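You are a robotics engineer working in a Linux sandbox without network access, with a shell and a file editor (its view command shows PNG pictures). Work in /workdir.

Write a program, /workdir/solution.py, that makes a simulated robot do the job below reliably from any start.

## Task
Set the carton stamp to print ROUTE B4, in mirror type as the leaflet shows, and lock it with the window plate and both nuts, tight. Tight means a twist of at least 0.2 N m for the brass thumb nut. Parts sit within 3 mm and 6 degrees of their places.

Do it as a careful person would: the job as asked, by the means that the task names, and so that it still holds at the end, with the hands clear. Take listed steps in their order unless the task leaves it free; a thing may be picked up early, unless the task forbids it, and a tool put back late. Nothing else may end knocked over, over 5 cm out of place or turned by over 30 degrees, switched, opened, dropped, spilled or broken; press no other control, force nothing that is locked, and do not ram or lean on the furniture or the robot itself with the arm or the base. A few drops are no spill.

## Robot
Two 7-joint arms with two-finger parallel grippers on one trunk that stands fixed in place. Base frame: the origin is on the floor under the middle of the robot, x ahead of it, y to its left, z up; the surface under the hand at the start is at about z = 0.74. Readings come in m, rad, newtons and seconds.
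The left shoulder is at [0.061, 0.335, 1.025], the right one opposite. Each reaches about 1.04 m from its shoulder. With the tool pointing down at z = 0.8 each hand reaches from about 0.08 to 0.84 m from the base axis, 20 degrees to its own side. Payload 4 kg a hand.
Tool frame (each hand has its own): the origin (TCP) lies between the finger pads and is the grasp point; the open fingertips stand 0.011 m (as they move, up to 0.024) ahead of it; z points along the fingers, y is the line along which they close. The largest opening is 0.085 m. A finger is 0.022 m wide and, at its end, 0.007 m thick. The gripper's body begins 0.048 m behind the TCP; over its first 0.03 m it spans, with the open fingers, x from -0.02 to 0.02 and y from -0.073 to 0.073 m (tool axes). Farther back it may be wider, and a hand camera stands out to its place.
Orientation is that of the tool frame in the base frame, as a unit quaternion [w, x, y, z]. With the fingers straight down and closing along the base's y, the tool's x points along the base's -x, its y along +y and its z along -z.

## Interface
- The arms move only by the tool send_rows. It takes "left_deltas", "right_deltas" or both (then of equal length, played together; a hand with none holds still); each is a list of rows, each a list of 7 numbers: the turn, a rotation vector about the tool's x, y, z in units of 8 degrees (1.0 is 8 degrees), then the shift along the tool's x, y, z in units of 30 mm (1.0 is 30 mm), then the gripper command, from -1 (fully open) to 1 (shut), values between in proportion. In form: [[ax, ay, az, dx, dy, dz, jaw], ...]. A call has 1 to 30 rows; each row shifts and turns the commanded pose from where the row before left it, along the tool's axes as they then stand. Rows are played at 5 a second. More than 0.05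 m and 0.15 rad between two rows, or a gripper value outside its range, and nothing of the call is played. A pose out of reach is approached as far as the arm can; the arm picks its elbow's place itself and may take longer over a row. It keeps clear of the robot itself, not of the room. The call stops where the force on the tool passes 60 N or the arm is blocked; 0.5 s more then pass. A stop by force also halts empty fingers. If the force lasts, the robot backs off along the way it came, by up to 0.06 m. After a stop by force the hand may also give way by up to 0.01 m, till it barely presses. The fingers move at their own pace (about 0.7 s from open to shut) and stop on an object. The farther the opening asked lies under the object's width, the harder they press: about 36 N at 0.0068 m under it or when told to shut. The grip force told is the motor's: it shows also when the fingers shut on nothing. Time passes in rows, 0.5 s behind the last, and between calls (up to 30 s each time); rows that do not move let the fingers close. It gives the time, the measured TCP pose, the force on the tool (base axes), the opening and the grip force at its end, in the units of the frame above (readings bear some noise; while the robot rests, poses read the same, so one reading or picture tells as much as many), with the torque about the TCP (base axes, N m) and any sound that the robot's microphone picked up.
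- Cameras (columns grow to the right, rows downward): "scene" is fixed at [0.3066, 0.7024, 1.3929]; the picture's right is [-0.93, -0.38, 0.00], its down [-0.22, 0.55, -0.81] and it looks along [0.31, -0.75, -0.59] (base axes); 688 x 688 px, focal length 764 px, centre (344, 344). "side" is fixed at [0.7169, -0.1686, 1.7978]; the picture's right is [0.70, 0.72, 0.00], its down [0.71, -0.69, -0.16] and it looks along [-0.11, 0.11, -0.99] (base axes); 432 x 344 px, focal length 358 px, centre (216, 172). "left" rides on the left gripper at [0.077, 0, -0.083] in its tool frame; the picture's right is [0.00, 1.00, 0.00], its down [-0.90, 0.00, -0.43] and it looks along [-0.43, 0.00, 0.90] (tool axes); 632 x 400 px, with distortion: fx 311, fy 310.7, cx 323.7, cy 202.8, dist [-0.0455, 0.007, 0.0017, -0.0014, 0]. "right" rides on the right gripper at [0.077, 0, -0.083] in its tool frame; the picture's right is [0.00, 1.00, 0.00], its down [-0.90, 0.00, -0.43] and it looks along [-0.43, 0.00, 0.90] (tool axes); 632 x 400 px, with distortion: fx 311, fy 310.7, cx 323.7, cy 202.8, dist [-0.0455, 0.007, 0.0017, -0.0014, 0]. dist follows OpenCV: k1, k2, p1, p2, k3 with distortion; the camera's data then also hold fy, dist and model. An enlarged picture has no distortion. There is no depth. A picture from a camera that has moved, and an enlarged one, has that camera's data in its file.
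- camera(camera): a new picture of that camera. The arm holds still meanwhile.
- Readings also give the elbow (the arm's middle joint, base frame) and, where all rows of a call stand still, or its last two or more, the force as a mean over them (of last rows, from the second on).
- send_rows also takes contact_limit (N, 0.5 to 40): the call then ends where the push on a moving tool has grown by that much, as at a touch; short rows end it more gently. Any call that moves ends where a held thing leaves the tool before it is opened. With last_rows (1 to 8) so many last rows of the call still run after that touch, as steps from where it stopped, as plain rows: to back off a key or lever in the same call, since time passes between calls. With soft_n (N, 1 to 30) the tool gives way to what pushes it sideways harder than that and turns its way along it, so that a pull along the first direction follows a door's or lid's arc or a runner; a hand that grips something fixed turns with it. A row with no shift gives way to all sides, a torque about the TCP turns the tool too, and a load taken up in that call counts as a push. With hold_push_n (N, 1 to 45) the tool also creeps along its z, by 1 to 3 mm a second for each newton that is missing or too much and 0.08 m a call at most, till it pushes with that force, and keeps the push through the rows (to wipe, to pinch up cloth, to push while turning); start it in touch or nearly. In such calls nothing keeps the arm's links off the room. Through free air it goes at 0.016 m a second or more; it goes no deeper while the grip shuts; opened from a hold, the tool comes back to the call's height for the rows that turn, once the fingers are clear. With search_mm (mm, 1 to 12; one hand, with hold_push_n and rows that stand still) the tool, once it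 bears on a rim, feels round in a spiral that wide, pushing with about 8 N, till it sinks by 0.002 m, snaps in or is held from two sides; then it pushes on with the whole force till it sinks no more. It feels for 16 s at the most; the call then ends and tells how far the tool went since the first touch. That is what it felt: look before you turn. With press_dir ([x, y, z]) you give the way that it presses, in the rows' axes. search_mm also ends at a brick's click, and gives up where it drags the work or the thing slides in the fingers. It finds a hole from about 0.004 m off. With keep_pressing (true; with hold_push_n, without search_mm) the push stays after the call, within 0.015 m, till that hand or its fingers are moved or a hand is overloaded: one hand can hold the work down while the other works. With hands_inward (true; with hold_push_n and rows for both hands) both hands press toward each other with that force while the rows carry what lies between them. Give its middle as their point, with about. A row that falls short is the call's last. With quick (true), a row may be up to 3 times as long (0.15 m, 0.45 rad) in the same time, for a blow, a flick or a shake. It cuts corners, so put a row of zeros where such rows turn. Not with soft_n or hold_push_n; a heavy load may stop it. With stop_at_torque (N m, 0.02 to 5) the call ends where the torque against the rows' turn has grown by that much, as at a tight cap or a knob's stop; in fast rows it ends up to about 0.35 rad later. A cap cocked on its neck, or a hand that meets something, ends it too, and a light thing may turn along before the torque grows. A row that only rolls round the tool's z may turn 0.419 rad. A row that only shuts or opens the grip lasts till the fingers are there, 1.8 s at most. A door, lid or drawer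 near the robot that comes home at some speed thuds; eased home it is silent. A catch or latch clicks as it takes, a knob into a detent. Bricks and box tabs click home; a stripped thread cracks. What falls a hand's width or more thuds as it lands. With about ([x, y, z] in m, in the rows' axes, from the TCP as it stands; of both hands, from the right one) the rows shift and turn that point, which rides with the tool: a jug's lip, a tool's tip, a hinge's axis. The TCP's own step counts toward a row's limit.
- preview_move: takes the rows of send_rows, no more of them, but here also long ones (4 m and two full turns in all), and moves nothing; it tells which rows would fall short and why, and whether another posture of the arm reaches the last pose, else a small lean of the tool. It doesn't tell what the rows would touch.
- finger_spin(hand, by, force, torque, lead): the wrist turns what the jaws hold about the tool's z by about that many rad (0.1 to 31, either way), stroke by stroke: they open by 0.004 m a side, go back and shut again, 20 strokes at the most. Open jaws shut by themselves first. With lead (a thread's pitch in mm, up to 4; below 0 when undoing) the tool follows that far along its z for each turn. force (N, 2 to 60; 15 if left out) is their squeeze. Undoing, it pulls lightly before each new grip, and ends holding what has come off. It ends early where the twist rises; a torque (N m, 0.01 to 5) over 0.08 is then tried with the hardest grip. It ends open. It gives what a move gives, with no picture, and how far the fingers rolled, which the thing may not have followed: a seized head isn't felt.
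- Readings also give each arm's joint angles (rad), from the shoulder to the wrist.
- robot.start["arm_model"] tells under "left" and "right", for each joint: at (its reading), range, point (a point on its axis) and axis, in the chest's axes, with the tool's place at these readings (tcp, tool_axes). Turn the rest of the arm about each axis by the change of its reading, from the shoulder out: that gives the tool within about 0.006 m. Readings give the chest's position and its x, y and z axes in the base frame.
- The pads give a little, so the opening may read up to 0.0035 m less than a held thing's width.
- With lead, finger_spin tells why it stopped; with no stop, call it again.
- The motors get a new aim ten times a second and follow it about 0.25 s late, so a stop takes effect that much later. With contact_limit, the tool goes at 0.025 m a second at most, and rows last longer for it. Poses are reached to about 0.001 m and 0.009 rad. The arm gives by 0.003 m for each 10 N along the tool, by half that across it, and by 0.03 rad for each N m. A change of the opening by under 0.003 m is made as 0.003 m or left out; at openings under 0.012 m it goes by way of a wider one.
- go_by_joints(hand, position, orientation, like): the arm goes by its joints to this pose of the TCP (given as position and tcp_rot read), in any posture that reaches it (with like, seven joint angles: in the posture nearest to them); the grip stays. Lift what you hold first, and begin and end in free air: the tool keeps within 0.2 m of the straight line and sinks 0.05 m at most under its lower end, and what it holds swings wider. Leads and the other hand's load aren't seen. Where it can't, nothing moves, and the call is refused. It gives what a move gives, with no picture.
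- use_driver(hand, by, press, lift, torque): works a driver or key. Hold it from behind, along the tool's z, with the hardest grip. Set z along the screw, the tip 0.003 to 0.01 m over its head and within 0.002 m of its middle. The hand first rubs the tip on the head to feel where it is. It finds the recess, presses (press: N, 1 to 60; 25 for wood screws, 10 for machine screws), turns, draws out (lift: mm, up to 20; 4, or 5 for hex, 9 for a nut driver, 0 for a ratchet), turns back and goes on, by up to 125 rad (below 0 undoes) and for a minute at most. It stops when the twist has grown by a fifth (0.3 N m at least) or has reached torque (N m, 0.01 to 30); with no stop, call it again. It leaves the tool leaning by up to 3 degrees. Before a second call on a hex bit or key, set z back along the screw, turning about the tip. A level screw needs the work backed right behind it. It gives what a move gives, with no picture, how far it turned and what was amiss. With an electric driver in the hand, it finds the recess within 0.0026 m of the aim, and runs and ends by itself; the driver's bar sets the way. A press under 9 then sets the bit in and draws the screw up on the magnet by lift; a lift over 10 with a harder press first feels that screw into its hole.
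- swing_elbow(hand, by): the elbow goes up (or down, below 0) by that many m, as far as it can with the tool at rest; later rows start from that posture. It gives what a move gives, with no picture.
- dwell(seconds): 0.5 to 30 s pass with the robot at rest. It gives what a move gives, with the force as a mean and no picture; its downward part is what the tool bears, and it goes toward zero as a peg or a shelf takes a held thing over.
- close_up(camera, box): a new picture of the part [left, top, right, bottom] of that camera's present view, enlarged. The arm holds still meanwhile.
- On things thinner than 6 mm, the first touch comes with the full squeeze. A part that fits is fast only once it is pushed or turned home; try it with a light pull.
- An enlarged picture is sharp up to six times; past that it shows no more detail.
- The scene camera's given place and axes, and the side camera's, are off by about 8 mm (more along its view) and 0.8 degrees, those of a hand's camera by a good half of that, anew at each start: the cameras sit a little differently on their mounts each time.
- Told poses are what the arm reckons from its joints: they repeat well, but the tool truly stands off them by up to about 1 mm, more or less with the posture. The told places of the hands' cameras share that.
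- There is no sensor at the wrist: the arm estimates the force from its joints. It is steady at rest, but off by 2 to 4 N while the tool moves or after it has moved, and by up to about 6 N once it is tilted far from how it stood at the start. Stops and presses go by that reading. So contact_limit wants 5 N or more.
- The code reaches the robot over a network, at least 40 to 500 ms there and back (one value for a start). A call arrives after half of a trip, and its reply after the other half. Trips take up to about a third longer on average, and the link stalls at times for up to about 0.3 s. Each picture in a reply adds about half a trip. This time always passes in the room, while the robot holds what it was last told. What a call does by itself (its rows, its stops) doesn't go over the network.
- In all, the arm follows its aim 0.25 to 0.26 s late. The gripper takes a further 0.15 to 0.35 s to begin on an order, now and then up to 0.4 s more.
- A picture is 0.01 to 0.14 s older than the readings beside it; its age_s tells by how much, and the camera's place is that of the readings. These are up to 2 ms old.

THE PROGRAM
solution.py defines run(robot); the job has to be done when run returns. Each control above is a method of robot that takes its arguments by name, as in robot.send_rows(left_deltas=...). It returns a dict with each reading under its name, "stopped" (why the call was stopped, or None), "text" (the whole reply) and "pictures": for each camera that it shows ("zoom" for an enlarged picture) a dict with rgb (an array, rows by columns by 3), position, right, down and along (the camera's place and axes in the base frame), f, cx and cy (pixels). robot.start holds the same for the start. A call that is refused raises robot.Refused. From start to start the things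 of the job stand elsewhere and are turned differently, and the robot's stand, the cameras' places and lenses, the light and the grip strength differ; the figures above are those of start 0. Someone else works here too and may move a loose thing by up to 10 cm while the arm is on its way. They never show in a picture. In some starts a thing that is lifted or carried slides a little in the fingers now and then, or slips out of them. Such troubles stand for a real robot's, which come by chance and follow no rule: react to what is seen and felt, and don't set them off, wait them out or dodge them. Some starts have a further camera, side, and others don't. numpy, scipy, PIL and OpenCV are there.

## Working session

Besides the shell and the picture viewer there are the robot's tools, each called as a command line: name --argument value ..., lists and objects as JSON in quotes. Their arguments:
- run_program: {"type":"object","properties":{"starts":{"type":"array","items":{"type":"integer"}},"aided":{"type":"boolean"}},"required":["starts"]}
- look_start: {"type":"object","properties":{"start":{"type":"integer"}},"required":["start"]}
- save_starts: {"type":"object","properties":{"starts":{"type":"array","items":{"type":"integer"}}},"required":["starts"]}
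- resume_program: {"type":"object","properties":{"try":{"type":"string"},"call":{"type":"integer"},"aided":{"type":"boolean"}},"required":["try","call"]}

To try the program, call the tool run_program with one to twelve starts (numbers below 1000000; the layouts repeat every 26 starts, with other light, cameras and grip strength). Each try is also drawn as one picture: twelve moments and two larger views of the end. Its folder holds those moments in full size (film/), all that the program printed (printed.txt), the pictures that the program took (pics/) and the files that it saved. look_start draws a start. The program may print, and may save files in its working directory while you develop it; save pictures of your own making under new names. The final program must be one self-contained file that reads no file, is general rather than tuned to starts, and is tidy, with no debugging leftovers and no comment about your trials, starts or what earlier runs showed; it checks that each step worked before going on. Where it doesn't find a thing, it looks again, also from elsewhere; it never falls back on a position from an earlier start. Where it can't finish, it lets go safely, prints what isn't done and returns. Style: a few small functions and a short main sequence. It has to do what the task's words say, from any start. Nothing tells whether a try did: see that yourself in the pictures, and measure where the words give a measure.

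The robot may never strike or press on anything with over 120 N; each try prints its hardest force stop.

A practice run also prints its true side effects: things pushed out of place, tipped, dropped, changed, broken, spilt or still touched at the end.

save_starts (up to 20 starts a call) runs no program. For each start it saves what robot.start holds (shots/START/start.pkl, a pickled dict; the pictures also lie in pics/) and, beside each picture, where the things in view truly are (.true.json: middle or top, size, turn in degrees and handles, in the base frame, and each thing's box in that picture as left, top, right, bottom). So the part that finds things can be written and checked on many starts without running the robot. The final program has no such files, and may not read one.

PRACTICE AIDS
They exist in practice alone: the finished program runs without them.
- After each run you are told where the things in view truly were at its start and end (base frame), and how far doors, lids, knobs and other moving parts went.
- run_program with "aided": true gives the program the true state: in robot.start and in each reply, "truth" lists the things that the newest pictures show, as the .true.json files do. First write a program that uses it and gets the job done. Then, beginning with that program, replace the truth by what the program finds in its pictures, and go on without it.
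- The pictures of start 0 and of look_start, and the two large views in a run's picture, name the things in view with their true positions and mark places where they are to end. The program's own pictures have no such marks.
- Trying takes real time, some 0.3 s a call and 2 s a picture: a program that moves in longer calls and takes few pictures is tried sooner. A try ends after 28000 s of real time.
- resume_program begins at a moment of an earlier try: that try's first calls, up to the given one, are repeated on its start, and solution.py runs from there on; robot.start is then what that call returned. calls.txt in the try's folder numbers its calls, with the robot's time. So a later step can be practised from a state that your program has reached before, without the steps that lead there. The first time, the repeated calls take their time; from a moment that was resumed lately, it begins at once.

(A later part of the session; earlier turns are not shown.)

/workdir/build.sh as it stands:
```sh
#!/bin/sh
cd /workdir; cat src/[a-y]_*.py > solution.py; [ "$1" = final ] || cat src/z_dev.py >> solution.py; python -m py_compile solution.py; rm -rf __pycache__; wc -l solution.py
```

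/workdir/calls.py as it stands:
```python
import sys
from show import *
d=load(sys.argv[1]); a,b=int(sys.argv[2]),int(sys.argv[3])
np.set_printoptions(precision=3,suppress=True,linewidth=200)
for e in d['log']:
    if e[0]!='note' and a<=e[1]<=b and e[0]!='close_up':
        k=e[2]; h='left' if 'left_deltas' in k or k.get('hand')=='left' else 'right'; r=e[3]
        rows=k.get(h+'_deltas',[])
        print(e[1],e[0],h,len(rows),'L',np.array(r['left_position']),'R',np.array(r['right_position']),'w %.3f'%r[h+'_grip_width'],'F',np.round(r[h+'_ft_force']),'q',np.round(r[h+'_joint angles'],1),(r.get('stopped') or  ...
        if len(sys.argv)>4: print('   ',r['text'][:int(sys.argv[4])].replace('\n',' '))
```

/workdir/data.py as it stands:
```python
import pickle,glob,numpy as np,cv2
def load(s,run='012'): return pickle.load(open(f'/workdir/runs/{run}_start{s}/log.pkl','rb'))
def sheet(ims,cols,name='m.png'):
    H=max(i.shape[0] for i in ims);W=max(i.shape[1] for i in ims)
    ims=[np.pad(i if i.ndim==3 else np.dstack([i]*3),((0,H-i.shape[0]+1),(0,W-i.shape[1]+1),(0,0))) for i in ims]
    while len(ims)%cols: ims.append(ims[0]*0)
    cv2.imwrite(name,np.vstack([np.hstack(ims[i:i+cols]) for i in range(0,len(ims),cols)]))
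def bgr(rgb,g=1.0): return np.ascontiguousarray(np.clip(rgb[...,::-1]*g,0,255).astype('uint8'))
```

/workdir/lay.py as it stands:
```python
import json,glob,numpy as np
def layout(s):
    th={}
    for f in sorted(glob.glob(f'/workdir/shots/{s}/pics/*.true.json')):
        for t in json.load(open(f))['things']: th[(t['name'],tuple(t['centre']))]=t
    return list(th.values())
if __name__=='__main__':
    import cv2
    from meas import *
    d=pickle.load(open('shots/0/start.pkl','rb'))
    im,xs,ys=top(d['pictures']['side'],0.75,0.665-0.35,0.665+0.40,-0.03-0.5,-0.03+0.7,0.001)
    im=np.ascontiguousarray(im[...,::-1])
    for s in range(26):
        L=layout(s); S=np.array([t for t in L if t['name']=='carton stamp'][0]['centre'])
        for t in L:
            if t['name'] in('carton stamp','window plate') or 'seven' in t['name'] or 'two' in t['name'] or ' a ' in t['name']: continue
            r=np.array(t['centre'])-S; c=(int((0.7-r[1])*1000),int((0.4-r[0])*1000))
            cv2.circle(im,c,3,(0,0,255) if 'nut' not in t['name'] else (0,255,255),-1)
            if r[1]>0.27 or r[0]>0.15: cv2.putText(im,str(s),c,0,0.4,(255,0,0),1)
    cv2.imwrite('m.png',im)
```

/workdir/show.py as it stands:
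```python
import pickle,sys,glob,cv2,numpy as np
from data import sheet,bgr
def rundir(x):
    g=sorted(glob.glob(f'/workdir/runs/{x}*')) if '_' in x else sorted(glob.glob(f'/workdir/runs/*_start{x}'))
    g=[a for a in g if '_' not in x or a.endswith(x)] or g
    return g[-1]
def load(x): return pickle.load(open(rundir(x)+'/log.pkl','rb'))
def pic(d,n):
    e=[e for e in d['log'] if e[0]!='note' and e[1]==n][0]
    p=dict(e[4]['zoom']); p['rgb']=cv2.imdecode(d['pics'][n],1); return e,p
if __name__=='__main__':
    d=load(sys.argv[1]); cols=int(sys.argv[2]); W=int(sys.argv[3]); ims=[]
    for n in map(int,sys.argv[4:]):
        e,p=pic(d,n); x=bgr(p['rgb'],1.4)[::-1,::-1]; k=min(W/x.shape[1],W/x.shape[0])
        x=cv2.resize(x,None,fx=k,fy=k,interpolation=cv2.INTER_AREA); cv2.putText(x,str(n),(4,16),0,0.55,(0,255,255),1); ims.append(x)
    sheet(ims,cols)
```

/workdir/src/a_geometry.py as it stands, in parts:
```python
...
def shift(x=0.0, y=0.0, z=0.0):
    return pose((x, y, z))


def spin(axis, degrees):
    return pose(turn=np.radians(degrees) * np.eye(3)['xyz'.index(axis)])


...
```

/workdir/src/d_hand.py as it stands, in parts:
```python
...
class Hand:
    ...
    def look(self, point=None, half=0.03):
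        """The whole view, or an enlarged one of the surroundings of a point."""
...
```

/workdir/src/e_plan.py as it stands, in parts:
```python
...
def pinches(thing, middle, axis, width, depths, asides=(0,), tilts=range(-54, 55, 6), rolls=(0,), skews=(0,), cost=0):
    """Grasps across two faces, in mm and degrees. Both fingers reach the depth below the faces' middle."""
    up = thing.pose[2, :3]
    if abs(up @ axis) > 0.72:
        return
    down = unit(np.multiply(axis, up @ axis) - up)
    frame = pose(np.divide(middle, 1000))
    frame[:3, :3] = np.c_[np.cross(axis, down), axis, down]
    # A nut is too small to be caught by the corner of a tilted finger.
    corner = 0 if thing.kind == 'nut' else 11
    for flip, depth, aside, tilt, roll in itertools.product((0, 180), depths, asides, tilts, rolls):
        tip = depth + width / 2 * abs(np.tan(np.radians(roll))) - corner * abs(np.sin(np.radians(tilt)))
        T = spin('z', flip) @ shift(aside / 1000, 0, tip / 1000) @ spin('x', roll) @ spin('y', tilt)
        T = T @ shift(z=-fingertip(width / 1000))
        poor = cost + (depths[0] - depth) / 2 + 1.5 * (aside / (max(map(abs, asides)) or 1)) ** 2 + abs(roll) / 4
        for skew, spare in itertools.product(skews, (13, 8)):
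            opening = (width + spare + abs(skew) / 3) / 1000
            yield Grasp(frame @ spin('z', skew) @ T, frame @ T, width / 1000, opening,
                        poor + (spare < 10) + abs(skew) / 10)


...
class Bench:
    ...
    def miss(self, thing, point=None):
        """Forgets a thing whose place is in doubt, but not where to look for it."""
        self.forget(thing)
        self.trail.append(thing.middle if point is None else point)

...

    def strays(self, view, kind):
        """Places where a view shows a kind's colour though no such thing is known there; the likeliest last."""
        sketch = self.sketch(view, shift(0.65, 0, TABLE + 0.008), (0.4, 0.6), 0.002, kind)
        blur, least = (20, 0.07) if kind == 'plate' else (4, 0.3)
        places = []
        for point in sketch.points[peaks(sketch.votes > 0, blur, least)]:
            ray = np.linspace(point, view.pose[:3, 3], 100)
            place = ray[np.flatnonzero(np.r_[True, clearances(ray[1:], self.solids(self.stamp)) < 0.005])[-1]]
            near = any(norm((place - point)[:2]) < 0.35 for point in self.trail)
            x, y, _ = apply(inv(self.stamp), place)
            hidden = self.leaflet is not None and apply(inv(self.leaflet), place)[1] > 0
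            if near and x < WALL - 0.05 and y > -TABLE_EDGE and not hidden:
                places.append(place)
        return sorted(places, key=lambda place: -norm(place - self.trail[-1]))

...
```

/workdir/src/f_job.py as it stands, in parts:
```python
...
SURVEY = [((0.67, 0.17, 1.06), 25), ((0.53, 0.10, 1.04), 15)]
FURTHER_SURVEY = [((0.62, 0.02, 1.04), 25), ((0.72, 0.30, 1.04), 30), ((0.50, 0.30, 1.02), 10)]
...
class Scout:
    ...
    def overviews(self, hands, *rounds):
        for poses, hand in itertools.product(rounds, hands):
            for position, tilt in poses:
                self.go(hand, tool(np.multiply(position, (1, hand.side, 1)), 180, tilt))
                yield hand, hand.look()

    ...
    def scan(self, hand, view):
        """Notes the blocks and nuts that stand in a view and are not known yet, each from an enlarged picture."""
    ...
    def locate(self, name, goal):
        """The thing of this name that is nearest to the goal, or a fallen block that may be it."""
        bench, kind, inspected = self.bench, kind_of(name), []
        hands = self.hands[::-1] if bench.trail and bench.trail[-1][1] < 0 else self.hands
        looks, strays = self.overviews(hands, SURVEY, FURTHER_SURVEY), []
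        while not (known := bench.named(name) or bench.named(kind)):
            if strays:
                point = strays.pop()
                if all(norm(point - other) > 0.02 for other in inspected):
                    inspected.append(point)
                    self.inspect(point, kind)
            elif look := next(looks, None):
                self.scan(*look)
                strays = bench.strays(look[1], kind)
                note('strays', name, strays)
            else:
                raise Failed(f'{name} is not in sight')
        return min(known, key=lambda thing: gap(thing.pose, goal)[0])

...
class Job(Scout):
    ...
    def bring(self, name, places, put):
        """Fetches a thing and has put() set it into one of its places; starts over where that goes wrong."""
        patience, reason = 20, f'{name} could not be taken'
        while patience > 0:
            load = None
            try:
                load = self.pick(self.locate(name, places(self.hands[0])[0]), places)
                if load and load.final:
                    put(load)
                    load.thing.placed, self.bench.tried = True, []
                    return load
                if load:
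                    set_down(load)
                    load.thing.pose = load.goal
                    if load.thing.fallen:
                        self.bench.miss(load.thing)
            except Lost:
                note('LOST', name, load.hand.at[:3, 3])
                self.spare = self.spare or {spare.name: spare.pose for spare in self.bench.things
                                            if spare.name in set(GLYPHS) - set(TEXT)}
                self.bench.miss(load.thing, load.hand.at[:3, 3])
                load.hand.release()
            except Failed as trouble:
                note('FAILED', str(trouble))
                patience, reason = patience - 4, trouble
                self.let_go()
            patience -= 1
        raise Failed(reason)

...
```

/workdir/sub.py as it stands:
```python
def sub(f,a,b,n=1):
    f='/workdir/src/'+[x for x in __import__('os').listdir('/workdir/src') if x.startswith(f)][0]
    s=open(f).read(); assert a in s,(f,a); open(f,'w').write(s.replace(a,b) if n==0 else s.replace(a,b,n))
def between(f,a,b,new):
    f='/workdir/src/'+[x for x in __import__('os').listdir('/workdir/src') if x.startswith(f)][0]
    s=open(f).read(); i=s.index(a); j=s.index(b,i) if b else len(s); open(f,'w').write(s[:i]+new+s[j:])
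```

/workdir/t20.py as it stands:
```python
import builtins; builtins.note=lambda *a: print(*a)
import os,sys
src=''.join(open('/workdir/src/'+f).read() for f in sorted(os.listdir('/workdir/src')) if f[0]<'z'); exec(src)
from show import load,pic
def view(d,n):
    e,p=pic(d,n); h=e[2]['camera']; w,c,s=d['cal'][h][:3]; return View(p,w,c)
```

```bash
cd /workdir && python - <<'E'
from sub import *
sub('e','''        T = spin('z', flip) @ shift(aside / 1000, 0, tip / 1000) @ spin('x', roll) @ spin('y', tilt)''','''        T = spin('z', flip) @ spin('x', roll) @ shift(aside / 1000, 0, tip / 1000) @ spin('y', tilt)''')
sub('f','''                self.bench.miss(load.thing, load.hand.at[:3, 3])
''','''                self.bench.miss(load.thing, (load.hand.at if load.hand.load else load.goal)[:3, 3])
''')
sub('e','def strays(self, view, kind):','def strays(self, view, kind, radius):')
sub('e','[:2]) < 0.35 for point in self.trail)','[:2]) < radius for point in self.trail)')
sub('f','''        looks, strays = self.overviews(hands, SURVEY, FURTHER_SURVEY), []
''','''        looks = ((*look, radius) for radius in (0.35, 0.8) for look in self.overviews(hands, SURVEY, FURTHER_SURVEY))
        strays = []
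''')
sub('f','''                self.scan(*look)
                strays = bench.strays(look[1], kind)
''','''                hand, view, radius = look
                self.scan(hand, view)
                strays = bench.strays(view, kind, radius)
''')
E
./build.sh; sed -n '/#214/,/#262/p' runs/028_start2024/dev.txt | cut -c1-170; python calls.py 028_start2024 228 234 | cut -c1-230; python - <<'E'
from show import *
d=load('028_start2024')
for e in d['log']:
    if e[0]!='note' and e[1] in(230,231,232): print(e[3]['stopped'],[(t['name'],t['centre'],t['yaw'],t['tilt']) for t in e[3]['truth'] if abs(t['centre'][1]-0.25)<0.1], e[3]['left_tcp_rot'])
E
```

```text
1465 solution.py
#214 t434 STOP send_rows row 7 (left hand): the held thing left the tool; the commanded pose is now the measured on
#214 t434 LOST B [0.692 0.225 0.93 ]
#218 t441 strays B ([0.762 0.558 0.748] [0.698 0.298 0.748])
#224 t459 stray block 0.9827 [0.7   0.299 0.753] 100.8
#224 t459 fallen block 1.563 [0.7   0.299 0.754] 104
#224 t459 plan block left False 28.73 0.018 42 0 [0.7   0.299 0.754]
#231 t503 STOP send_rows row 2 (left hand): the arm was blocked (hand on something outside); the commanded pose is 
#231 t503 FAILED the left hand did not get where it was sent (row 2 (left hand): the arm was blocked (hand 
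#233 t507 plan block left False 33.31 0.036 49.51 90 [0.7   0.299 0.754]
#240 t552 gripped block 0.0365 [-0.1  0.3 -0.2]
#242 t556 STOP send_rows row 5 (left hand): the held thing left the tool; the commanded pose is now the measured on
#242 t556 LOST B [0.669 0.263 0.93 ]
#247 t567 strays B ([0.762 0.56  0.748] [0.768 0.366 0.748])
#253 t586 stray block 0.9931 [0.772 0.364 0.749] 91.82
#253 t586 fallen block 1.57 [0.772 0.365 0.749] 90
#253 t586 plan block left False 21.26 0.036 6 90 [0.772 0.365 0.749]
#260 t630 gripped block 0.0359 [-0.   0.1  1. ]
#270 t655 strays B ([0.762 0.558 0.748] [0.508 0.046 0.748])
#277 t676 stray block 0.9904 [0.507 0.049 0.75 ] 88.31
#277 t676 fallen block 1.584 [0.507 0.049 0.749] 90
#277 t676 plan block left False 11.74 0.02 48 0 [0.507 0.049 0.749]
#285 t715 gripped block 0.0199 [0.4 0.2 0.4]
#298 t762 strays B ([ 0.578 -0.398  0.748])
#298 t762 plan B left True 2.105 0.02 1.207e-06 0 [ 0.539 -0.16   0.758]
#305 t778 seen B (0.001494 0.3364)
#309 t789 gripped B 0.0199 [-0.7 -0.1 -0.6]
#313 t803 touch [0. 0.] [0.8 0.1 0. ] 6.5
#317 t809 set 0.7577 B (0.0007071 1.583e-14)
#317 t809 plan 4 right True 4.85 0.02 12 0 [ 0.693 -0.186  0.758]
#324 t827 seen 4 (0.001767 0.04145)
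#328 t838 gripped 4 0.0199 [ 0.2 -0.1  0.1]
#332 t848 touch [0. 0.] [0.1 0.1 1.6] 6.5
#336 t854 set 0.9525 4 (0.0005 1.329e-14)
#336 t854 plan plate left True 3.611 0.046 13.57 0 [0.795 0.019 0.757]
#342 t870 seen plate (0.0005259 0.1428)
#346 t880 gripped plate 0.046 [-0.3 -0.3  0.6]
#350 t890 touch [0. 0.] [0.2 0.3 8.7] 17.07
#359 t912 height 6.836
#364 t921 height -0.2638
#364 t921 plan nut right True 0.5672 0.0255 0 0 [ 0.582 -0.042  0.746]
#369 t928 nut 0.9591 1 0.75
#369 t928 seen nut (0.0009195 0)
#373 t938 gripped nut 0.026 [-0.3 -0.2  0.2]
#378 t950 touch [0. 0.] [ 0.3 -0.1 -1.2] 6.5
#379 t1013 spin 12.5 0.06 12.5  0.0384 63.55
#387 t1084 spin 12.5 0.06 12.5  0.038 58.15
#395 t1163 spin 12.5 0.06 12.5  0.0359 58.95
#403 t1212 spin 12.5 0.06 4.782 the twist at the wrist rose to the torque asked for 0.0365 60.25
#409 t1226 height -1.564
#414 t1261 spin -5.5 1 -5.498  0.038 61.55
#414 t1261 plan nut left True 0.000452 0.0255 0 0 [ 0.484 -0.075  0.746]
#422 t1276 nut 0.9635 1 0.7361
#422 t1276 seen nut (0.0003256 0)
#426 t1286 gripped nut 0.0256 [ 0.6 -0.6 -0.3]
#430 t1296 touch [0. 0.] [-0.1  0.2 -1.1] 6.5
#431 t1357 spin 12.5 0.06 12.22  0.038 63.42
#437 t1440 spin 12.5 0.06 12.5  0.0388 58.42
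#443 t1523 spin 12.5 0.06 12.22 the twist at the wrist rose to the torque asked for 0.0388 58.72
#449 t1539 height -1.394
#454 t1577 spin 7 0.35 2.618 the twist at the wrist rose to the torque asked for 0.0391 59.72
#462 t1608 spin 7 0.35 0.035 the twist at the wrist rose to the torque asked for 0.0359 61.05
#470 t1638 spin 7 0.35 0.192 the twist at the wrist rose to the torque asked for 0.0391 60.22
#478 t1670 spin 7 0.35 0.367 the twist at the wrist rose to the torque asked for 0.0391 60.35
#484 t1683 height -0.8644
#491 t1699 height -1.694
#495 t1705 strays A ([0.762 0.562 0.748])
#497 t1705 strays 2 ([0.762 0.558 0.748])
#503 t1721 strays 7 ([ 0.538 -0.422  0.748] [ 0.612 -0.372  0.748])
228 send_rows left 5 L [0.706 0.321 0.881] R [ 0.421 -0.391  0.98 ] w 0.035 F [-1.  1.  1.] q [-0.3  1.3  0.   0.4 -0.7  1.8 -1.1] 
229 send_rows left 5 L [0.713 0.325 0.823] R [ 0.421 -0.391  0.98 ] w 0.035 F [-1.  1. 16.] q [-0.2  1.3  0.1  0.5 -0.7  1.7 -1. ] 
230 send_rows left 2 L [0.712 0.325 0.824] R [ 0.42  -0.391  0.98 ] w 0.035 F [-2.  3. 29.] q [-0.2  1.3  0.1  0.5 -0.7  1.7 -1. ] 
231 send_rows left 2 L [0.72  0.329 0.823] R [ 0.421 -0.391  0.98 ] w 0.035 F [ 1.  2. -2.] q [-0.2  1.3  0.1  0.5 -0.6  1.7 -1. ] stopped in row 2 (left hand): the arm was blocked (hand on s
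232 send_rows left 7 L [0.72  0.329 0.931] R [ 0.421 -0.391  0.98 ] w 0.035 F [-0.  1. -1.] q [-0.3  1.3  0.   0.2 -0.7  1.9 -1.2] 
233 send_rows left 2 L [0.72  0.329 0.931] R [ 0.421 -0.391  0.98 ] w 0.035 F [ 1.  2. -0.] q [-0.3  1.2  0.1  0.3 -0.7  1.8 -1.2] 
234 send_rows left 3 L [0.72  0.329 0.93 ] R [ 0.421 -0.391  0.98 ] w 0.049 F [ 1.  2. -1.] q [-0.3  1.2  0.1  0.3 -0.7  1.8 -1.2] 
None [('letter b block', [0.7, 0.3, 0.753], 155.0, 103), ('letter a block', [0.755, 0.22, 0.758], -88.0, 0), ('figure two block', [0.674, 0.217, 0.758], -103.0, 0)] [0.214, 0.74, 0.586, -0.249]
stopped in row 2 (left hand): the arm was blocked (hand on something outside); the commanded pose is now the measured one [('letter b block', [0.7, 0.3, 0.753], 155.0, 103), ('letter a block', [0.755, 0.22, 0.758], -88.0, 0), ('figure two block', [0.674, 0.217, 0.758], -103.0, 0)] [0.214, 0.745, 0.586, -0.234]
None [('letter b block', [0.7, 0.3, 0.753], 155.0, 103), ('letter a block', [0.755, 0.22, 0.758], -88.0, 0), ('figure two block', [0.674, 0.217, 0.758], -103.0, 0)] [0.222, 0.742, 0.584, -0.245]
```

```bash
cd /workdir && cat p1.py | head -40; sed -n '/#253/,/#470/p' runs/028_start2006/dev.txt | grep -E "plan|LOST|fallen|gripped| nut 0" | cut -c1-110
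```

```text
import sys,time,builtins
builtins.note=lambda *a: LOG.append(a)
LOG=[]
from t20 import *
builtins.note=lambda *a: LOG.append(a)
from lay import layout
import pickle
N={'letter r':'R','letter o':'O','letter u':'U','letter t':'T','letter e':'E','letter b':'B','figure four':'4','figure seven':'7','figure two':'2','letter a':'A','brass':'nut','window':'plate'}
class R: pass
def setup(s):
    r=R(); r.start=pickle.load(open(f'shots/{s}/start.pkl','rb')); hands=[Hand(r,'left'),Hand(r,'right')]; b=Bench(); L=layout(s)
    for t in L:
        c=t['centre']
        if t['name']=='carton stamp': b.stamp=shift(c[0],c[1],STAMP_TOP)@spin('z',t['yaw'])
        if t['name']=='leaflet': b.leaflet=shift(c[0],c[1],TABLE)@spin('z',t['yaw'])@shift(y=-0.07)
        for k,v in N.items():
            if t['name'].startswith(k): b.things.append(Thing(v,shift(c[0],c[1],t['foot_top_z'][0])@spin('z',t['yaw'])))
    for n,d in (('7',(-0.03,-0.26,-95)),('2',(0.01,0.2,-96)),('A',(0.09,0.2,-88))):
        if not b.named(n): b.things.append(Thing(n,shift(b.stamp[0,3]+d[0],b.stamp[1,3]+d[1],TABLE)@spin('z',d[2])))
    b.rest=b.named('plate')[0].pose
    if b.leaflet is None: b.leaflet=b.stamp@shift(0,0.18,TABLE-STAMP_TOP)
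    for h in hands: h.stamp=b.stamp
    return hands,b
if __name__=='__main__':
  for s in sys.argv[1:]:
    hands,b=setup(s); out=[]; t0=time.time()
    steps=[(c,[b.stamp@shift((3-i)*POCKET_PITCH,0,-0.01)]) for i,c in enumerate(TEXT)]+[('plate',[b.stamp@shift(z=0.002)])]+[('nut',[b.stamp@shift(STUD_X*k,0,STUD_TOP)@spin('z',y) for y in range(0,360,30)]) for k in(1,-1)]
    for name,goals in steps:
        if not b.named(name): out.append(name+'?'); continue
        th=min(b.named(name),key=lambda t:gap(t.pose,goals[0])[0])
        for k in range(3):
            try: l=b.plan(hands,th,lambda h:goals)
            except Failed: out.append(name+'!!FAIL'); break
            a=LOG[-1]; ex=''
            if name=='plate':
                P=apply(l.hand.lean(th.pose@l.grasp.closing),gripper_points(0.046)[:468]); side=apply(inv(th.pose),P)[:,1]>0
                ex=' z%.0f/%.0f'%tuple((P[m,2].min()-TABLE)*1000 for m in(side,~side))
            if a[4]>2.5 or not l.final: out.append('%s%s%s%.0f/%.0f%s'%(name[0],'' if l.final else '>',l.hand.name[0],a[4],a[6],ex))
            th.pose=l.goal
            if l.final: th.placed=True; break
#253 t507 LOST nut [0.64  0.025 0.841]
#255 t511 plan nut left False 9.738 0.0255 6 0 [0.785 0.212 0.746]
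#262 t525 nut 0.9646 1 0.7639
#266 t534 gripped nut 0.0255 [-0.2  0.7  1.3]
#268 t541 LOST nut [0.541 0.001 0.93 ]
#273 t549 nut 0.4857 0.2778 0.25
#274 t549 nut 0.8915 0.5972 1
#274 t549 plan nut left False 34.43 0.0255 24 90 [ 0.622 -0.03   0.747]
#281 t583 gripped nut 0.0252 [ 0.4  0.4 -0.5]
#293 t615 nut 0.702 0.2361 0.1111
#294 t615 nut 0.4812 0.2917 0.25
#301 t634 stray nut 0.9675 [0.518 0.015 0.752] 91.24
#301 t634 fallen nut 1.618 [0.518 0.015 0.753] 90
#301 t634 plan nut left False 11.38 0.0255 30 30 [0.518 0.015 0.753]
#308 t667 gripped nut 0.0241 [ 0.4  0.1 -0.1]
#309 t669 LOST nut [0.512 0.004 0.86 ]
#315 t680 nut 0.1175 0 0
#316 t680 nut 0.4696 0.2917 0.2361
#328 t708 fallen nut 1.701 [0.573 0.018 0.747] 180
#328 t708 nut 0.876 0.5833 1
#328 t708 plan nut left False 29.21 0.0255 24 90 [0.573 0.018 0.747]
#337 t757 gripped nut 0.0241 [-0.7 -0.5 -0.2]
#348 t784 nut 0.1306 0 0
#349 t784 nut 0.6806 0.1944 0.2083
#356 t804 stray nut 0.9688 [0.517 0.015 0.752] 90.31
#356 t804 fallen nut 1.627 [0.517 0.015 0.753] 90
#356 t804 plan nut right False 11.65 0.0255 12 30 [0.517 0.015 0.753]
#365 t846 gripped nut 0.0241 [ 0.3  0.9 -0.2]
#378 t874 nut 0.773 0.8472 0.5556
#378 t874 plan nut right True 3.942 0.0255 0 0 [ 0.521 -0.02   0.746]
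#384 t884 nut 0.9516 1 0.7222
#385 t884 nut 0.8672 1 0.5833
#389 t894 gripped nut 0.0255 [-0.7  0.1  1.2]
#429 t1222 plan nut left True 0.001753 0.0255 0 0 [0.419 0.133 0.746]
#437 t1235 nut 0.9591 1 0.6944
#441 t1245 gripped nut 0.0255 [ 0.1  0.  -0.3]
#442 t1247 LOST nut [0.419 0.131 0.876]
#450 t1258 nut 0.8802 0.5972 1
#450 t1258 plan nut left False 29.2 0.0255 24 90 [0.355 0.107 0.747]
#457 t1297 gripped nut 0.0241 [-0.1 -0.9  0.3]
#460 t1306 LOST nut [0.527 0.032 0.854]
#467 t1320 nut 0.5602 0.09722 0.1528
#470 t1323 nut 0.504 0.2639 0.2361
```

```bash
cd /workdir; ls; cat build.sh; wc -l src/*; cat p1.py
```

```text
CAL.pkl
E.pkl
G.pkl
a.txt
b.txt
body.py
build.sh
calls.py
data.py
dev.txt
dump.py
dv.sh
e0.npy
e1.py
ev.sh
fing.pkl
kin.py
lay.py
lib0.py
lib1.py
m.png
meas.py
mkexp.py
mont.py
p1.py
p2.py
p3.py
p4.py
pics
runs
shots
show.py
solution.py
src
start0
sub.py
t1.py
t10.py
t11.py
t2.py
t20.py
t21.py
t22.py
t23.py
t24.py
t25.py
t26.py
t27.py
t28.py
t29.py
t3.py
t30.py
t31.py
t32.py
t4.py
t40.py
t41.py
t42.py
t5.py
t6.py
t7.py
t8.py
t9.py
tmp
v1.py
v2.py
v3.py
v4.py
#!/bin/sh
cd /workdir; cat src/[a-y]_*.py > solution.py; [ "$1" = final ] || cat src/z_dev.py >> solution.py; python -m py_compile solution.py; rm -rf __pycache__; wc -l solution.py
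  127 src/a_geometry.py
  187 src/b_vision.py
  189 src/c_find.py
  199 src/d_hand.py
  283 src/e_plan.py
  409 src/f_job.py
   71 src/z_dev.py
 1465 total
import sys,time,builtins
builtins.note=lambda *a: LOG.append(a)
LOG=[]
from t20 import *
builtins.note=lambda *a: LOG.append(a)
from lay import layout
import pickle
N={'letter r':'R','letter o':'O','letter u':'U','letter t':'T','letter e':'E','letter b':'B','figure four':'4','figure seven':'7','figure two':'2','letter a':'A','brass':'nut','window':'plate'}
class R: pass
def setup(s):
    r=R(); r.start=pickle.load(open(f'shots/{s}/start.pkl','rb')); hands=[Hand(r,'left'),Hand(r,'right')]; b=Bench(); L=layout(s)
    for t in L:
        c=t['centre']
        if t['name']=='carton stamp': b.stamp=shift(c[0],c[1],STAMP_TOP)@spin('z',t['yaw'])
        if t['name']=='leaflet': b.leaflet=shift(c[0],c[1],TABLE)@spin('z',t['yaw'])@shift(y=-0.07)
        for k,v in N.items():
            if t['name'].startswith(k): b.things.append(Thing(v,shift(c[0],c[1],t['foot_top_z'][0])@spin('z',t['yaw'])))
    for n,d in (('7',(-0.03,-0.26,-95)),('2',(0.01,0.2,-96)),('A',(0.09,0.2,-88))):
        if not b.named(n): b.things.append(Thing(n,shift(b.stamp[0,3]+d[0],b.stamp[1,3]+d[1],TABLE)@spin('z',d[2])))
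    b.rest=b.named('plate')[0].pose
    if b.leaflet is None: b.leaflet=b.stamp@shift(0,0.18,TABLE-STAMP_TOP)
    for h in hands: h.stamp=b.stamp
    return hands,b
if __name__=='__main__':
  for s in sys.argv[1:]:
    hands,b=setup(s); out=[]; t0=time.time()
    steps=[(c,[b.stamp@shift((3-i)*POCKET_PITCH,0,-0.01)]) for i,c in enumerate(TEXT)]+[('plate',[b.stamp@shift(z=0.002)])]+[('nut',[b.stamp@shift(STUD_X*k,0,STUD_TOP)@spin('z',y) for y in range(0,360,30)]) for k in(1,-1)]
    for name,goals in steps:
        if not b.named(name): out.append(name+'?'); continue
        th=min(b.named(name),key=lambda t:gap(t.pose,goals[0])[0])
        for k in range(3):
            try: l=b.plan(hands,th,lambda h:goals)
            except Failed: out.append(name+'!!FAIL'); break
            a=LOG[-1]; ex=''
            if name=='plate':
                P=apply(l.hand.lean(th.pose@l.grasp.closing),gripper_points(0.046)[:468]); side=apply(inv(th.pose),P)[:,1]>0
                ex=' z%.0f/%.0f'%tuple((P[m,2].min()-TABLE)*1000 for m in(side,~side))
            if a[4]>2.5 or not l.final: out.append('%s%s%s%.0f/%.0f%s'%(name[0],'' if l.final else '>',l.hand.name[0],a[4],a[6],ex))
            th.pose=l.goal
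            if l.final: th.placed=True; break
    print(s,' '.join(out),'%.0fs'%(time.time()-t0),flush=True)
```

```bash
cd /workdir; cat src/a_geometry* src/b_vision*
```

```text
"""Sets the carton stamp to print ROUTE B4 and locks it with the window plate and two nuts.

Lengths are in m. A pose is a 4 x 4 matrix in the base frame. A loose thing has its origin
in the middle of its underside, the stamp in the middle of its top.
"""
import contextlib
import functools
import itertools
import re
from dataclasses import dataclass

import cv2
import numpy as np
from numpy.linalg import inv, norm
from scipy.optimize import least_squares
from scipy.spatial import ConvexHull
from scipy.spatial.transform import Rotation

TEXT = 'ROUTEB4'
TABLE, STAMP_TOP, PLATE_REST = 0.74, 0.824, 0.754
POCKET_PITCH, POCKET_DEPTH, STUD_X, STUD_TOP = 0.021, 0.010, 0.112, 0.016
PLATE_SEAT, NUT_SEAT = 0.002, 0.008
THREAD_PITCH, SNUG, TIGHT = 1.25, 0.06, 0.35  # In mm, and in N m.
WALL, TABLE_EDGE = 0.60, 0.44  # So far to the right of the stamp, and in front of it.
UP = np.array([0.0, 0.0, 1.0])
DOWN = np.diag([-1.0, 1.0, -1.0, 1.0])


class Failed(Exception):
    """A step could not be done."""


class Lost(Exception):
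    """The thing has slipped out of the fingers."""


# ---------------------------------------------------------------- geometry

def unit(v):
    return v / np.maximum(norm(v, axis=-1, keepdims=True), 1e-12)


def pose(position=(0, 0, 0), turn=(0, 0, 0)):
    T = np.eye(4)
    T[:3, :3], T[:3, 3] = cv2.Rodrigues(np.array(turn, float))[0], position
    return T


def shift(x=0.0, y=0.0, z=0.0):
    return pose((x, y, z))


def spin(axis, degrees):
    return pose(turn=np.radians(degrees) * np.eye(3)['xyz'.index(axis)])


def tool(position, yaw=0.0, tilt=0.0):
    """Fingers down. At yaw 0 the camera is on the robot's side; tilt lifts the camera."""
    return pose(position) @ spin('z', yaw) @ DOWN @ spin('y', tilt)


def rotvec(T):
    return Rotation.from_matrix(T[:3, :3]).as_rotvec()


def apply(T, points):
    return np.asarray(points) @ T[:3, :3].T + T[:3, 3]


def gap(A, B):
    """Distance and angle in degrees between two poses."""
    return norm(A[:3, 3] - B[:3, 3]), np.degrees(norm(rotvec(inv(A) @ B)))


def slant(T):
    """Degrees between the pose's z axis and the upright."""
    return np.degrees(np.arccos(np.clip(T[2, 2], -1, 1)))


def ruler(half, step):
    return np.arange(-round(half / step), round(half / step) + 1) * step


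def grid(xs, ys, zs=(0.0,)):
    return np.stack(np.meshgrid(xs, ys, zs, indexing='ij'), -1)


def box(half_x, half_y, low, high, T=np.eye(4)):
    """The eight corners of a box."""
    return apply(T, grid((-half_x, half_x), (-half_y, half_y), (low, high)).reshape(8, 3))


SHAPES = {
    'block': np.array([box(0.009, 0.015, 0, 0.012), box(0.009, 0.01, 0.012, 0.032), box(0.0085, 0.0097, 0.032, 0.036)]),
    'nut': np.array([box(radius, 0.268 * radius, low, high, spin('z', angle)) for angle in range(0, 180, 30)
                     for radius, low, high in ((0.0088, 0, 0.003), (0.0126, 0.003, 0.013))]),
    'plate': np.array([box(0.0275, 0.023, 0, 0.006, shift(x)) for x in (0.1005, -0.1005)]
                      + [box(0.073, 0.0059, 0, 0.006, shift(y=y)) for y in (0.0171, -0.0171)]),
}


def kind_of(name):
    return name if name in SHAPES else 'block'


@dataclass(eq=False)
class Thing:
    """A block, named after its type if that is known, a nut or the plate."""
    name: str
    pose: np.ndarray
    fallen: bool = False
    placed: bool = False
    front_known: bool = False

    @property
    def kind(self):
        return kind_of(self.name)

    @property
    def corners(self):
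        return apply(self.pose, SHAPES[self.kind])

    @property
    def middle(self):
        return apply(self.pose, SHAPES[self.kind][..., 2].max() / 2 * UP)


# ---------------------------------------------------------------- pictures

def orange(rgb):
    return rgb[..., 0] - rgb[..., 1]


def yellow(rgb):
    return rgb[..., 1] - rgb[..., 2]


def blue(rgb):
    return rgb[..., 2] - rgb[..., 0]


def navy(rgb):
    return 0.5 * rgb[..., 2] - rgb[..., 0]


def brown(rgb):
    return -rgb[..., 2]


def tint(rgb):
    return np.minimum(abs(blue(rgb)) / (rgb.mean(-1) + 0.1), 0.4)


def woody(rgb):
    return -blue(rgb) > 0.2 * rgb[..., 0] + 0.04


def shows(rgb, what, creamy=0.05):
    """Where the colour is that of a block's rubber pad, or of a whole block, a nut or the plate."""
    level, warm = rgb.mean(-1) + 0.05, -blue(rgb)
    hue = orange(rgb) / np.maximum(warm, 1e-3)
    pad = (orange(rgb) > 0.2) & (hue > 0.53) & (hue < 0.85)
    beige = (yellow(rgb) > creamy * level) & (warm < 0.35 * level) & (hue < 0.42) & (hue > -0.3) & (level > 0.4)
    brass = (warm > 0.52 * rgb[..., 0] + 0.04) & (hue < 0.4)
    return {'pad': pad, 'block': pad | beige, 'nut': brass, 'plate': warm < -0.5 * level}[what]


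class View:
    """A picture, balanced so that the table is about white, with the pose of its camera."""

    def __init__(self, picture, white, correction):
        self.rgb = cv2.GaussianBlur((picture['rgb'] / white).astype(np.float32), (0, 0), 0.8)
        self.pose = pose(picture['position'])
        self.pose[:3, :3] = np.c_[picture['right'], picture['down'], picture['along']]
        self.pose = self.pose @ correction
        self.f, self.centre = picture['f'], np.array([picture['cx'], picture['cy']]) - 0.5

    def sample(self, points):
        """The colours at these points; nan outside the picture."""
        p = apply(inv(self.pose), points)
        pixels = (p[..., :2] / np.maximum(p[..., 2:], 1e-3) * self.f + self.centre).astype(np.float32)
        colours = cv2.remap(self.rgb, pixels.reshape(len(p), -1, 2), None, cv2.INTER_LINEAR,
                            borderValue=(np.nan,) * 3)
        return colours.reshape(p.shape)

    def patch(self, T, half_x, half_y, step, outside=1.0):
        """The xy plane of T as seen square on, with the points that it shows."""
        points = apply(T, grid(ruler(half_x, step), ruler(half_y, step))[:, :, 0])
        return np.nan_to_num(self.sample(points), nan=outside), points


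def match(view, T, templates, step, colour, reach, yaws):
    """Score, name and pose of the template that best fits the xy plane of T, turned and shifted."""
    best = -1.0, None, T
    size = next(iter(templates.values())).shape
    half = (np.array(size) - 1) // 2
    for yaw in yaws:
        turned = T @ spin('z', yaw)
        rgb, points = view.patch(turned, *(half * step + reach), step)
        image = colour(rgb)
        variance = cv2.blur(image * image, size[::-1]) - cv2.blur(image, size[::-1]) ** 2
        contrast = np.sqrt(variance[half[0]:-half[0], half[1]:-half[1]] + 0.03 ** 2)
        for name, template in templates.items():
            scores = cv2.matchTemplate(image, template, cv2.TM_CCORR) / contrast
            i, j = np.unravel_index(scores.argmax(), scores.shape)
            if scores[i, j] > best[0]:
                best = scores[i, j], name, pose(points[i + half[0], j + half[1]], rotvec(turned))
    return best


def template(image):
    return ((image - image.mean()) / image.std() / image.size).astype(np.float32)


def rectangle(half_x, half_y, low, high, x=0.0, inward=1, count=8):
    """An outline: rows of x, y, the way into the coloured side, and the wall's foot and top."""
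    rows = []
    for k, side in itertools.product(np.linspace(-0.75, 0.75, count), (1, -1)):
        rows.append((x + side * half_x, k * half_y, -side * inward, 0, low, high))
        rows.append((x + k * half_x, side * half_y, 0, -side * inward, low, high))
    return np.array(rows)


def circle(radius, z, inward=1):
    return np.array([(radius * np.cos(a), radius * np.sin(a), -inward * np.cos(a), -inward * np.sin(a), z, z)
                     for a in np.radians(np.arange(0, 360, 10))])


def edges(view, T, outline, colour, reach):
    """Points of the outline, and for each the plane through the camera that holds its edge."""
    camera = inv(view.pose) @ T
    inward = np.c_[outline[:, 2:4], np.zeros(len(outline))]
    along = np.cross(inward, UP)
    wall_seen = ((inv(camera)[:2, 3] - outline[:, :2]) * outline[:, 2:4]).sum(1) < 0
    points = np.c_[outline[:, :2], np.where(wall_seen, outline[:, 4], outline[:, 5])]
    steps = np.linspace(-reach, reach, 41)
    lines = points[:, None] + steps[:, None] * inward[:, None]
    profile = np.mean([colour(view.sample(apply(T, lines + k * along[:, None])))
                       for k in ruler(0.001, 0.0005)], 0)
    rise = np.nan_to_num(profile[:, 4:] - profile[:, :-4])
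    peak = rise.argmax(1)
    weight = np.maximum(rise - 0.6 * rise.max(1, keepdims=True), 0) + 1e-9
    weight *= abs(np.arange(37) - peak[:, None]) < 8
    found = points + (weight @ steps[2:-2] / weight.sum(1))[:, None] * inward
    planes = unit(np.cross(apply(camera, found), along @ camera[:3, :3].T))
    clear = (rise.max(1) > 0.02) & (peak > 0) & (peak < 36) & np.isfinite(profile).all(1)
    return points[clear], planes[clear]


def solve(misses, spread, scale):
    """The robust least squares solution; spread tells how far each unknown may plausibly go."""
    spread = np.array(spread, float)
    free = spread > 0

    def full(x):
        values = np.zeros(len(spread))
        values[free] = x * spread[free]
        return values

    def residuals(x):
        miss = misses(full(x)) / scale
        return np.r_[miss / (1 + miss * miss) ** 0.25, 0.5 * x]

    return full(least_squares(residuals, np.zeros(free.sum()), method='lm', diff_step=1e-4).x)


def fit(view, T, outline, colour, spread, reaches=(0.004, 0.002, 0.001)):
    """Moves T till the outline lies on the colour's edges; also gives the share that does."""
    for reach in reaches:
        points, planes = edges(view, T, outline, colour, reach)
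        camera = inv(view.pose) @ T

        def misses(x):
            return (apply(camera @ pose(x[:3], x[3:]), points) * planes).sum(1)

        x = solve(misses, spread, reach / 6)
        T = T @ pose(x[:3], x[3:])
    return (abs(misses(x)) < 0.0005).sum() / len(outline), T


POCKETS = np.vstack([rectangle(0.0095, 0.0155, 0, 0, POCKET_PITCH * k, count=6) for k in range(-3, 4)])
ON_TABLE = (0.01, 0.01, 0, 0, 0, 0.2)


def find_stamp(view, near, reach, yaws):
    """The row of pockets: a coloured slot in the grey top of the stamp."""
    p = abs(grid(ruler(0.1, 0.002), ruler(0.022, 0.002))[:, :, 0])
    slot = (p[..., 0] < 0.0725) & (p[..., 1] < 0.0155)
    score, _, T = match(view, near, {'stamp': template(slot)}, 0.002, tint, reach, yaws)
    return score, T


def calibrate(views, stamp):
    """The stamp's pose and the error in the camera's mount, from views of the pockets; or None."""
    seen = []
    for view in views:
        T = max((find_stamp(view, stamp @ shift(z=z), 0.03, range(-4, 5, 2)) for z in ruler(0.02, 0.004)),
                key=lambda found: found[0])[1]
        share, T = fit(view, T, POCKETS, brown, (0.01, 0.01, 0.01, 0.02, 0.02, 0.05), (0.006, 0.003, 0.001))
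        # A fit that is one pocket off has a share of 6/7 at the most.
        if share > 0.87:
            seen.append((inv(view.pose), *edges(view, T, POCKETS, brown, 0.001)))
    if len(seen) < len(views) - 2:
        return None

    def misses(x):
        T, mount = stamp @ pose(x[:3], x[3:6]), inv(pose(x[6:9], x[9:]))
        return np.concatenate([(apply(mount @ camera @ T, points) * planes).sum(1)
                               for camera, points, planes in seen])

    x = solve(misses, (0.02, 0.02, 0, 0, 0, 0.05) + (0.003,) * 3 + (0.005,) * 3, 0.0005)
    return stamp @ pose(x[:3], x[3:6]), pose(x[6:9], x[9:])
```

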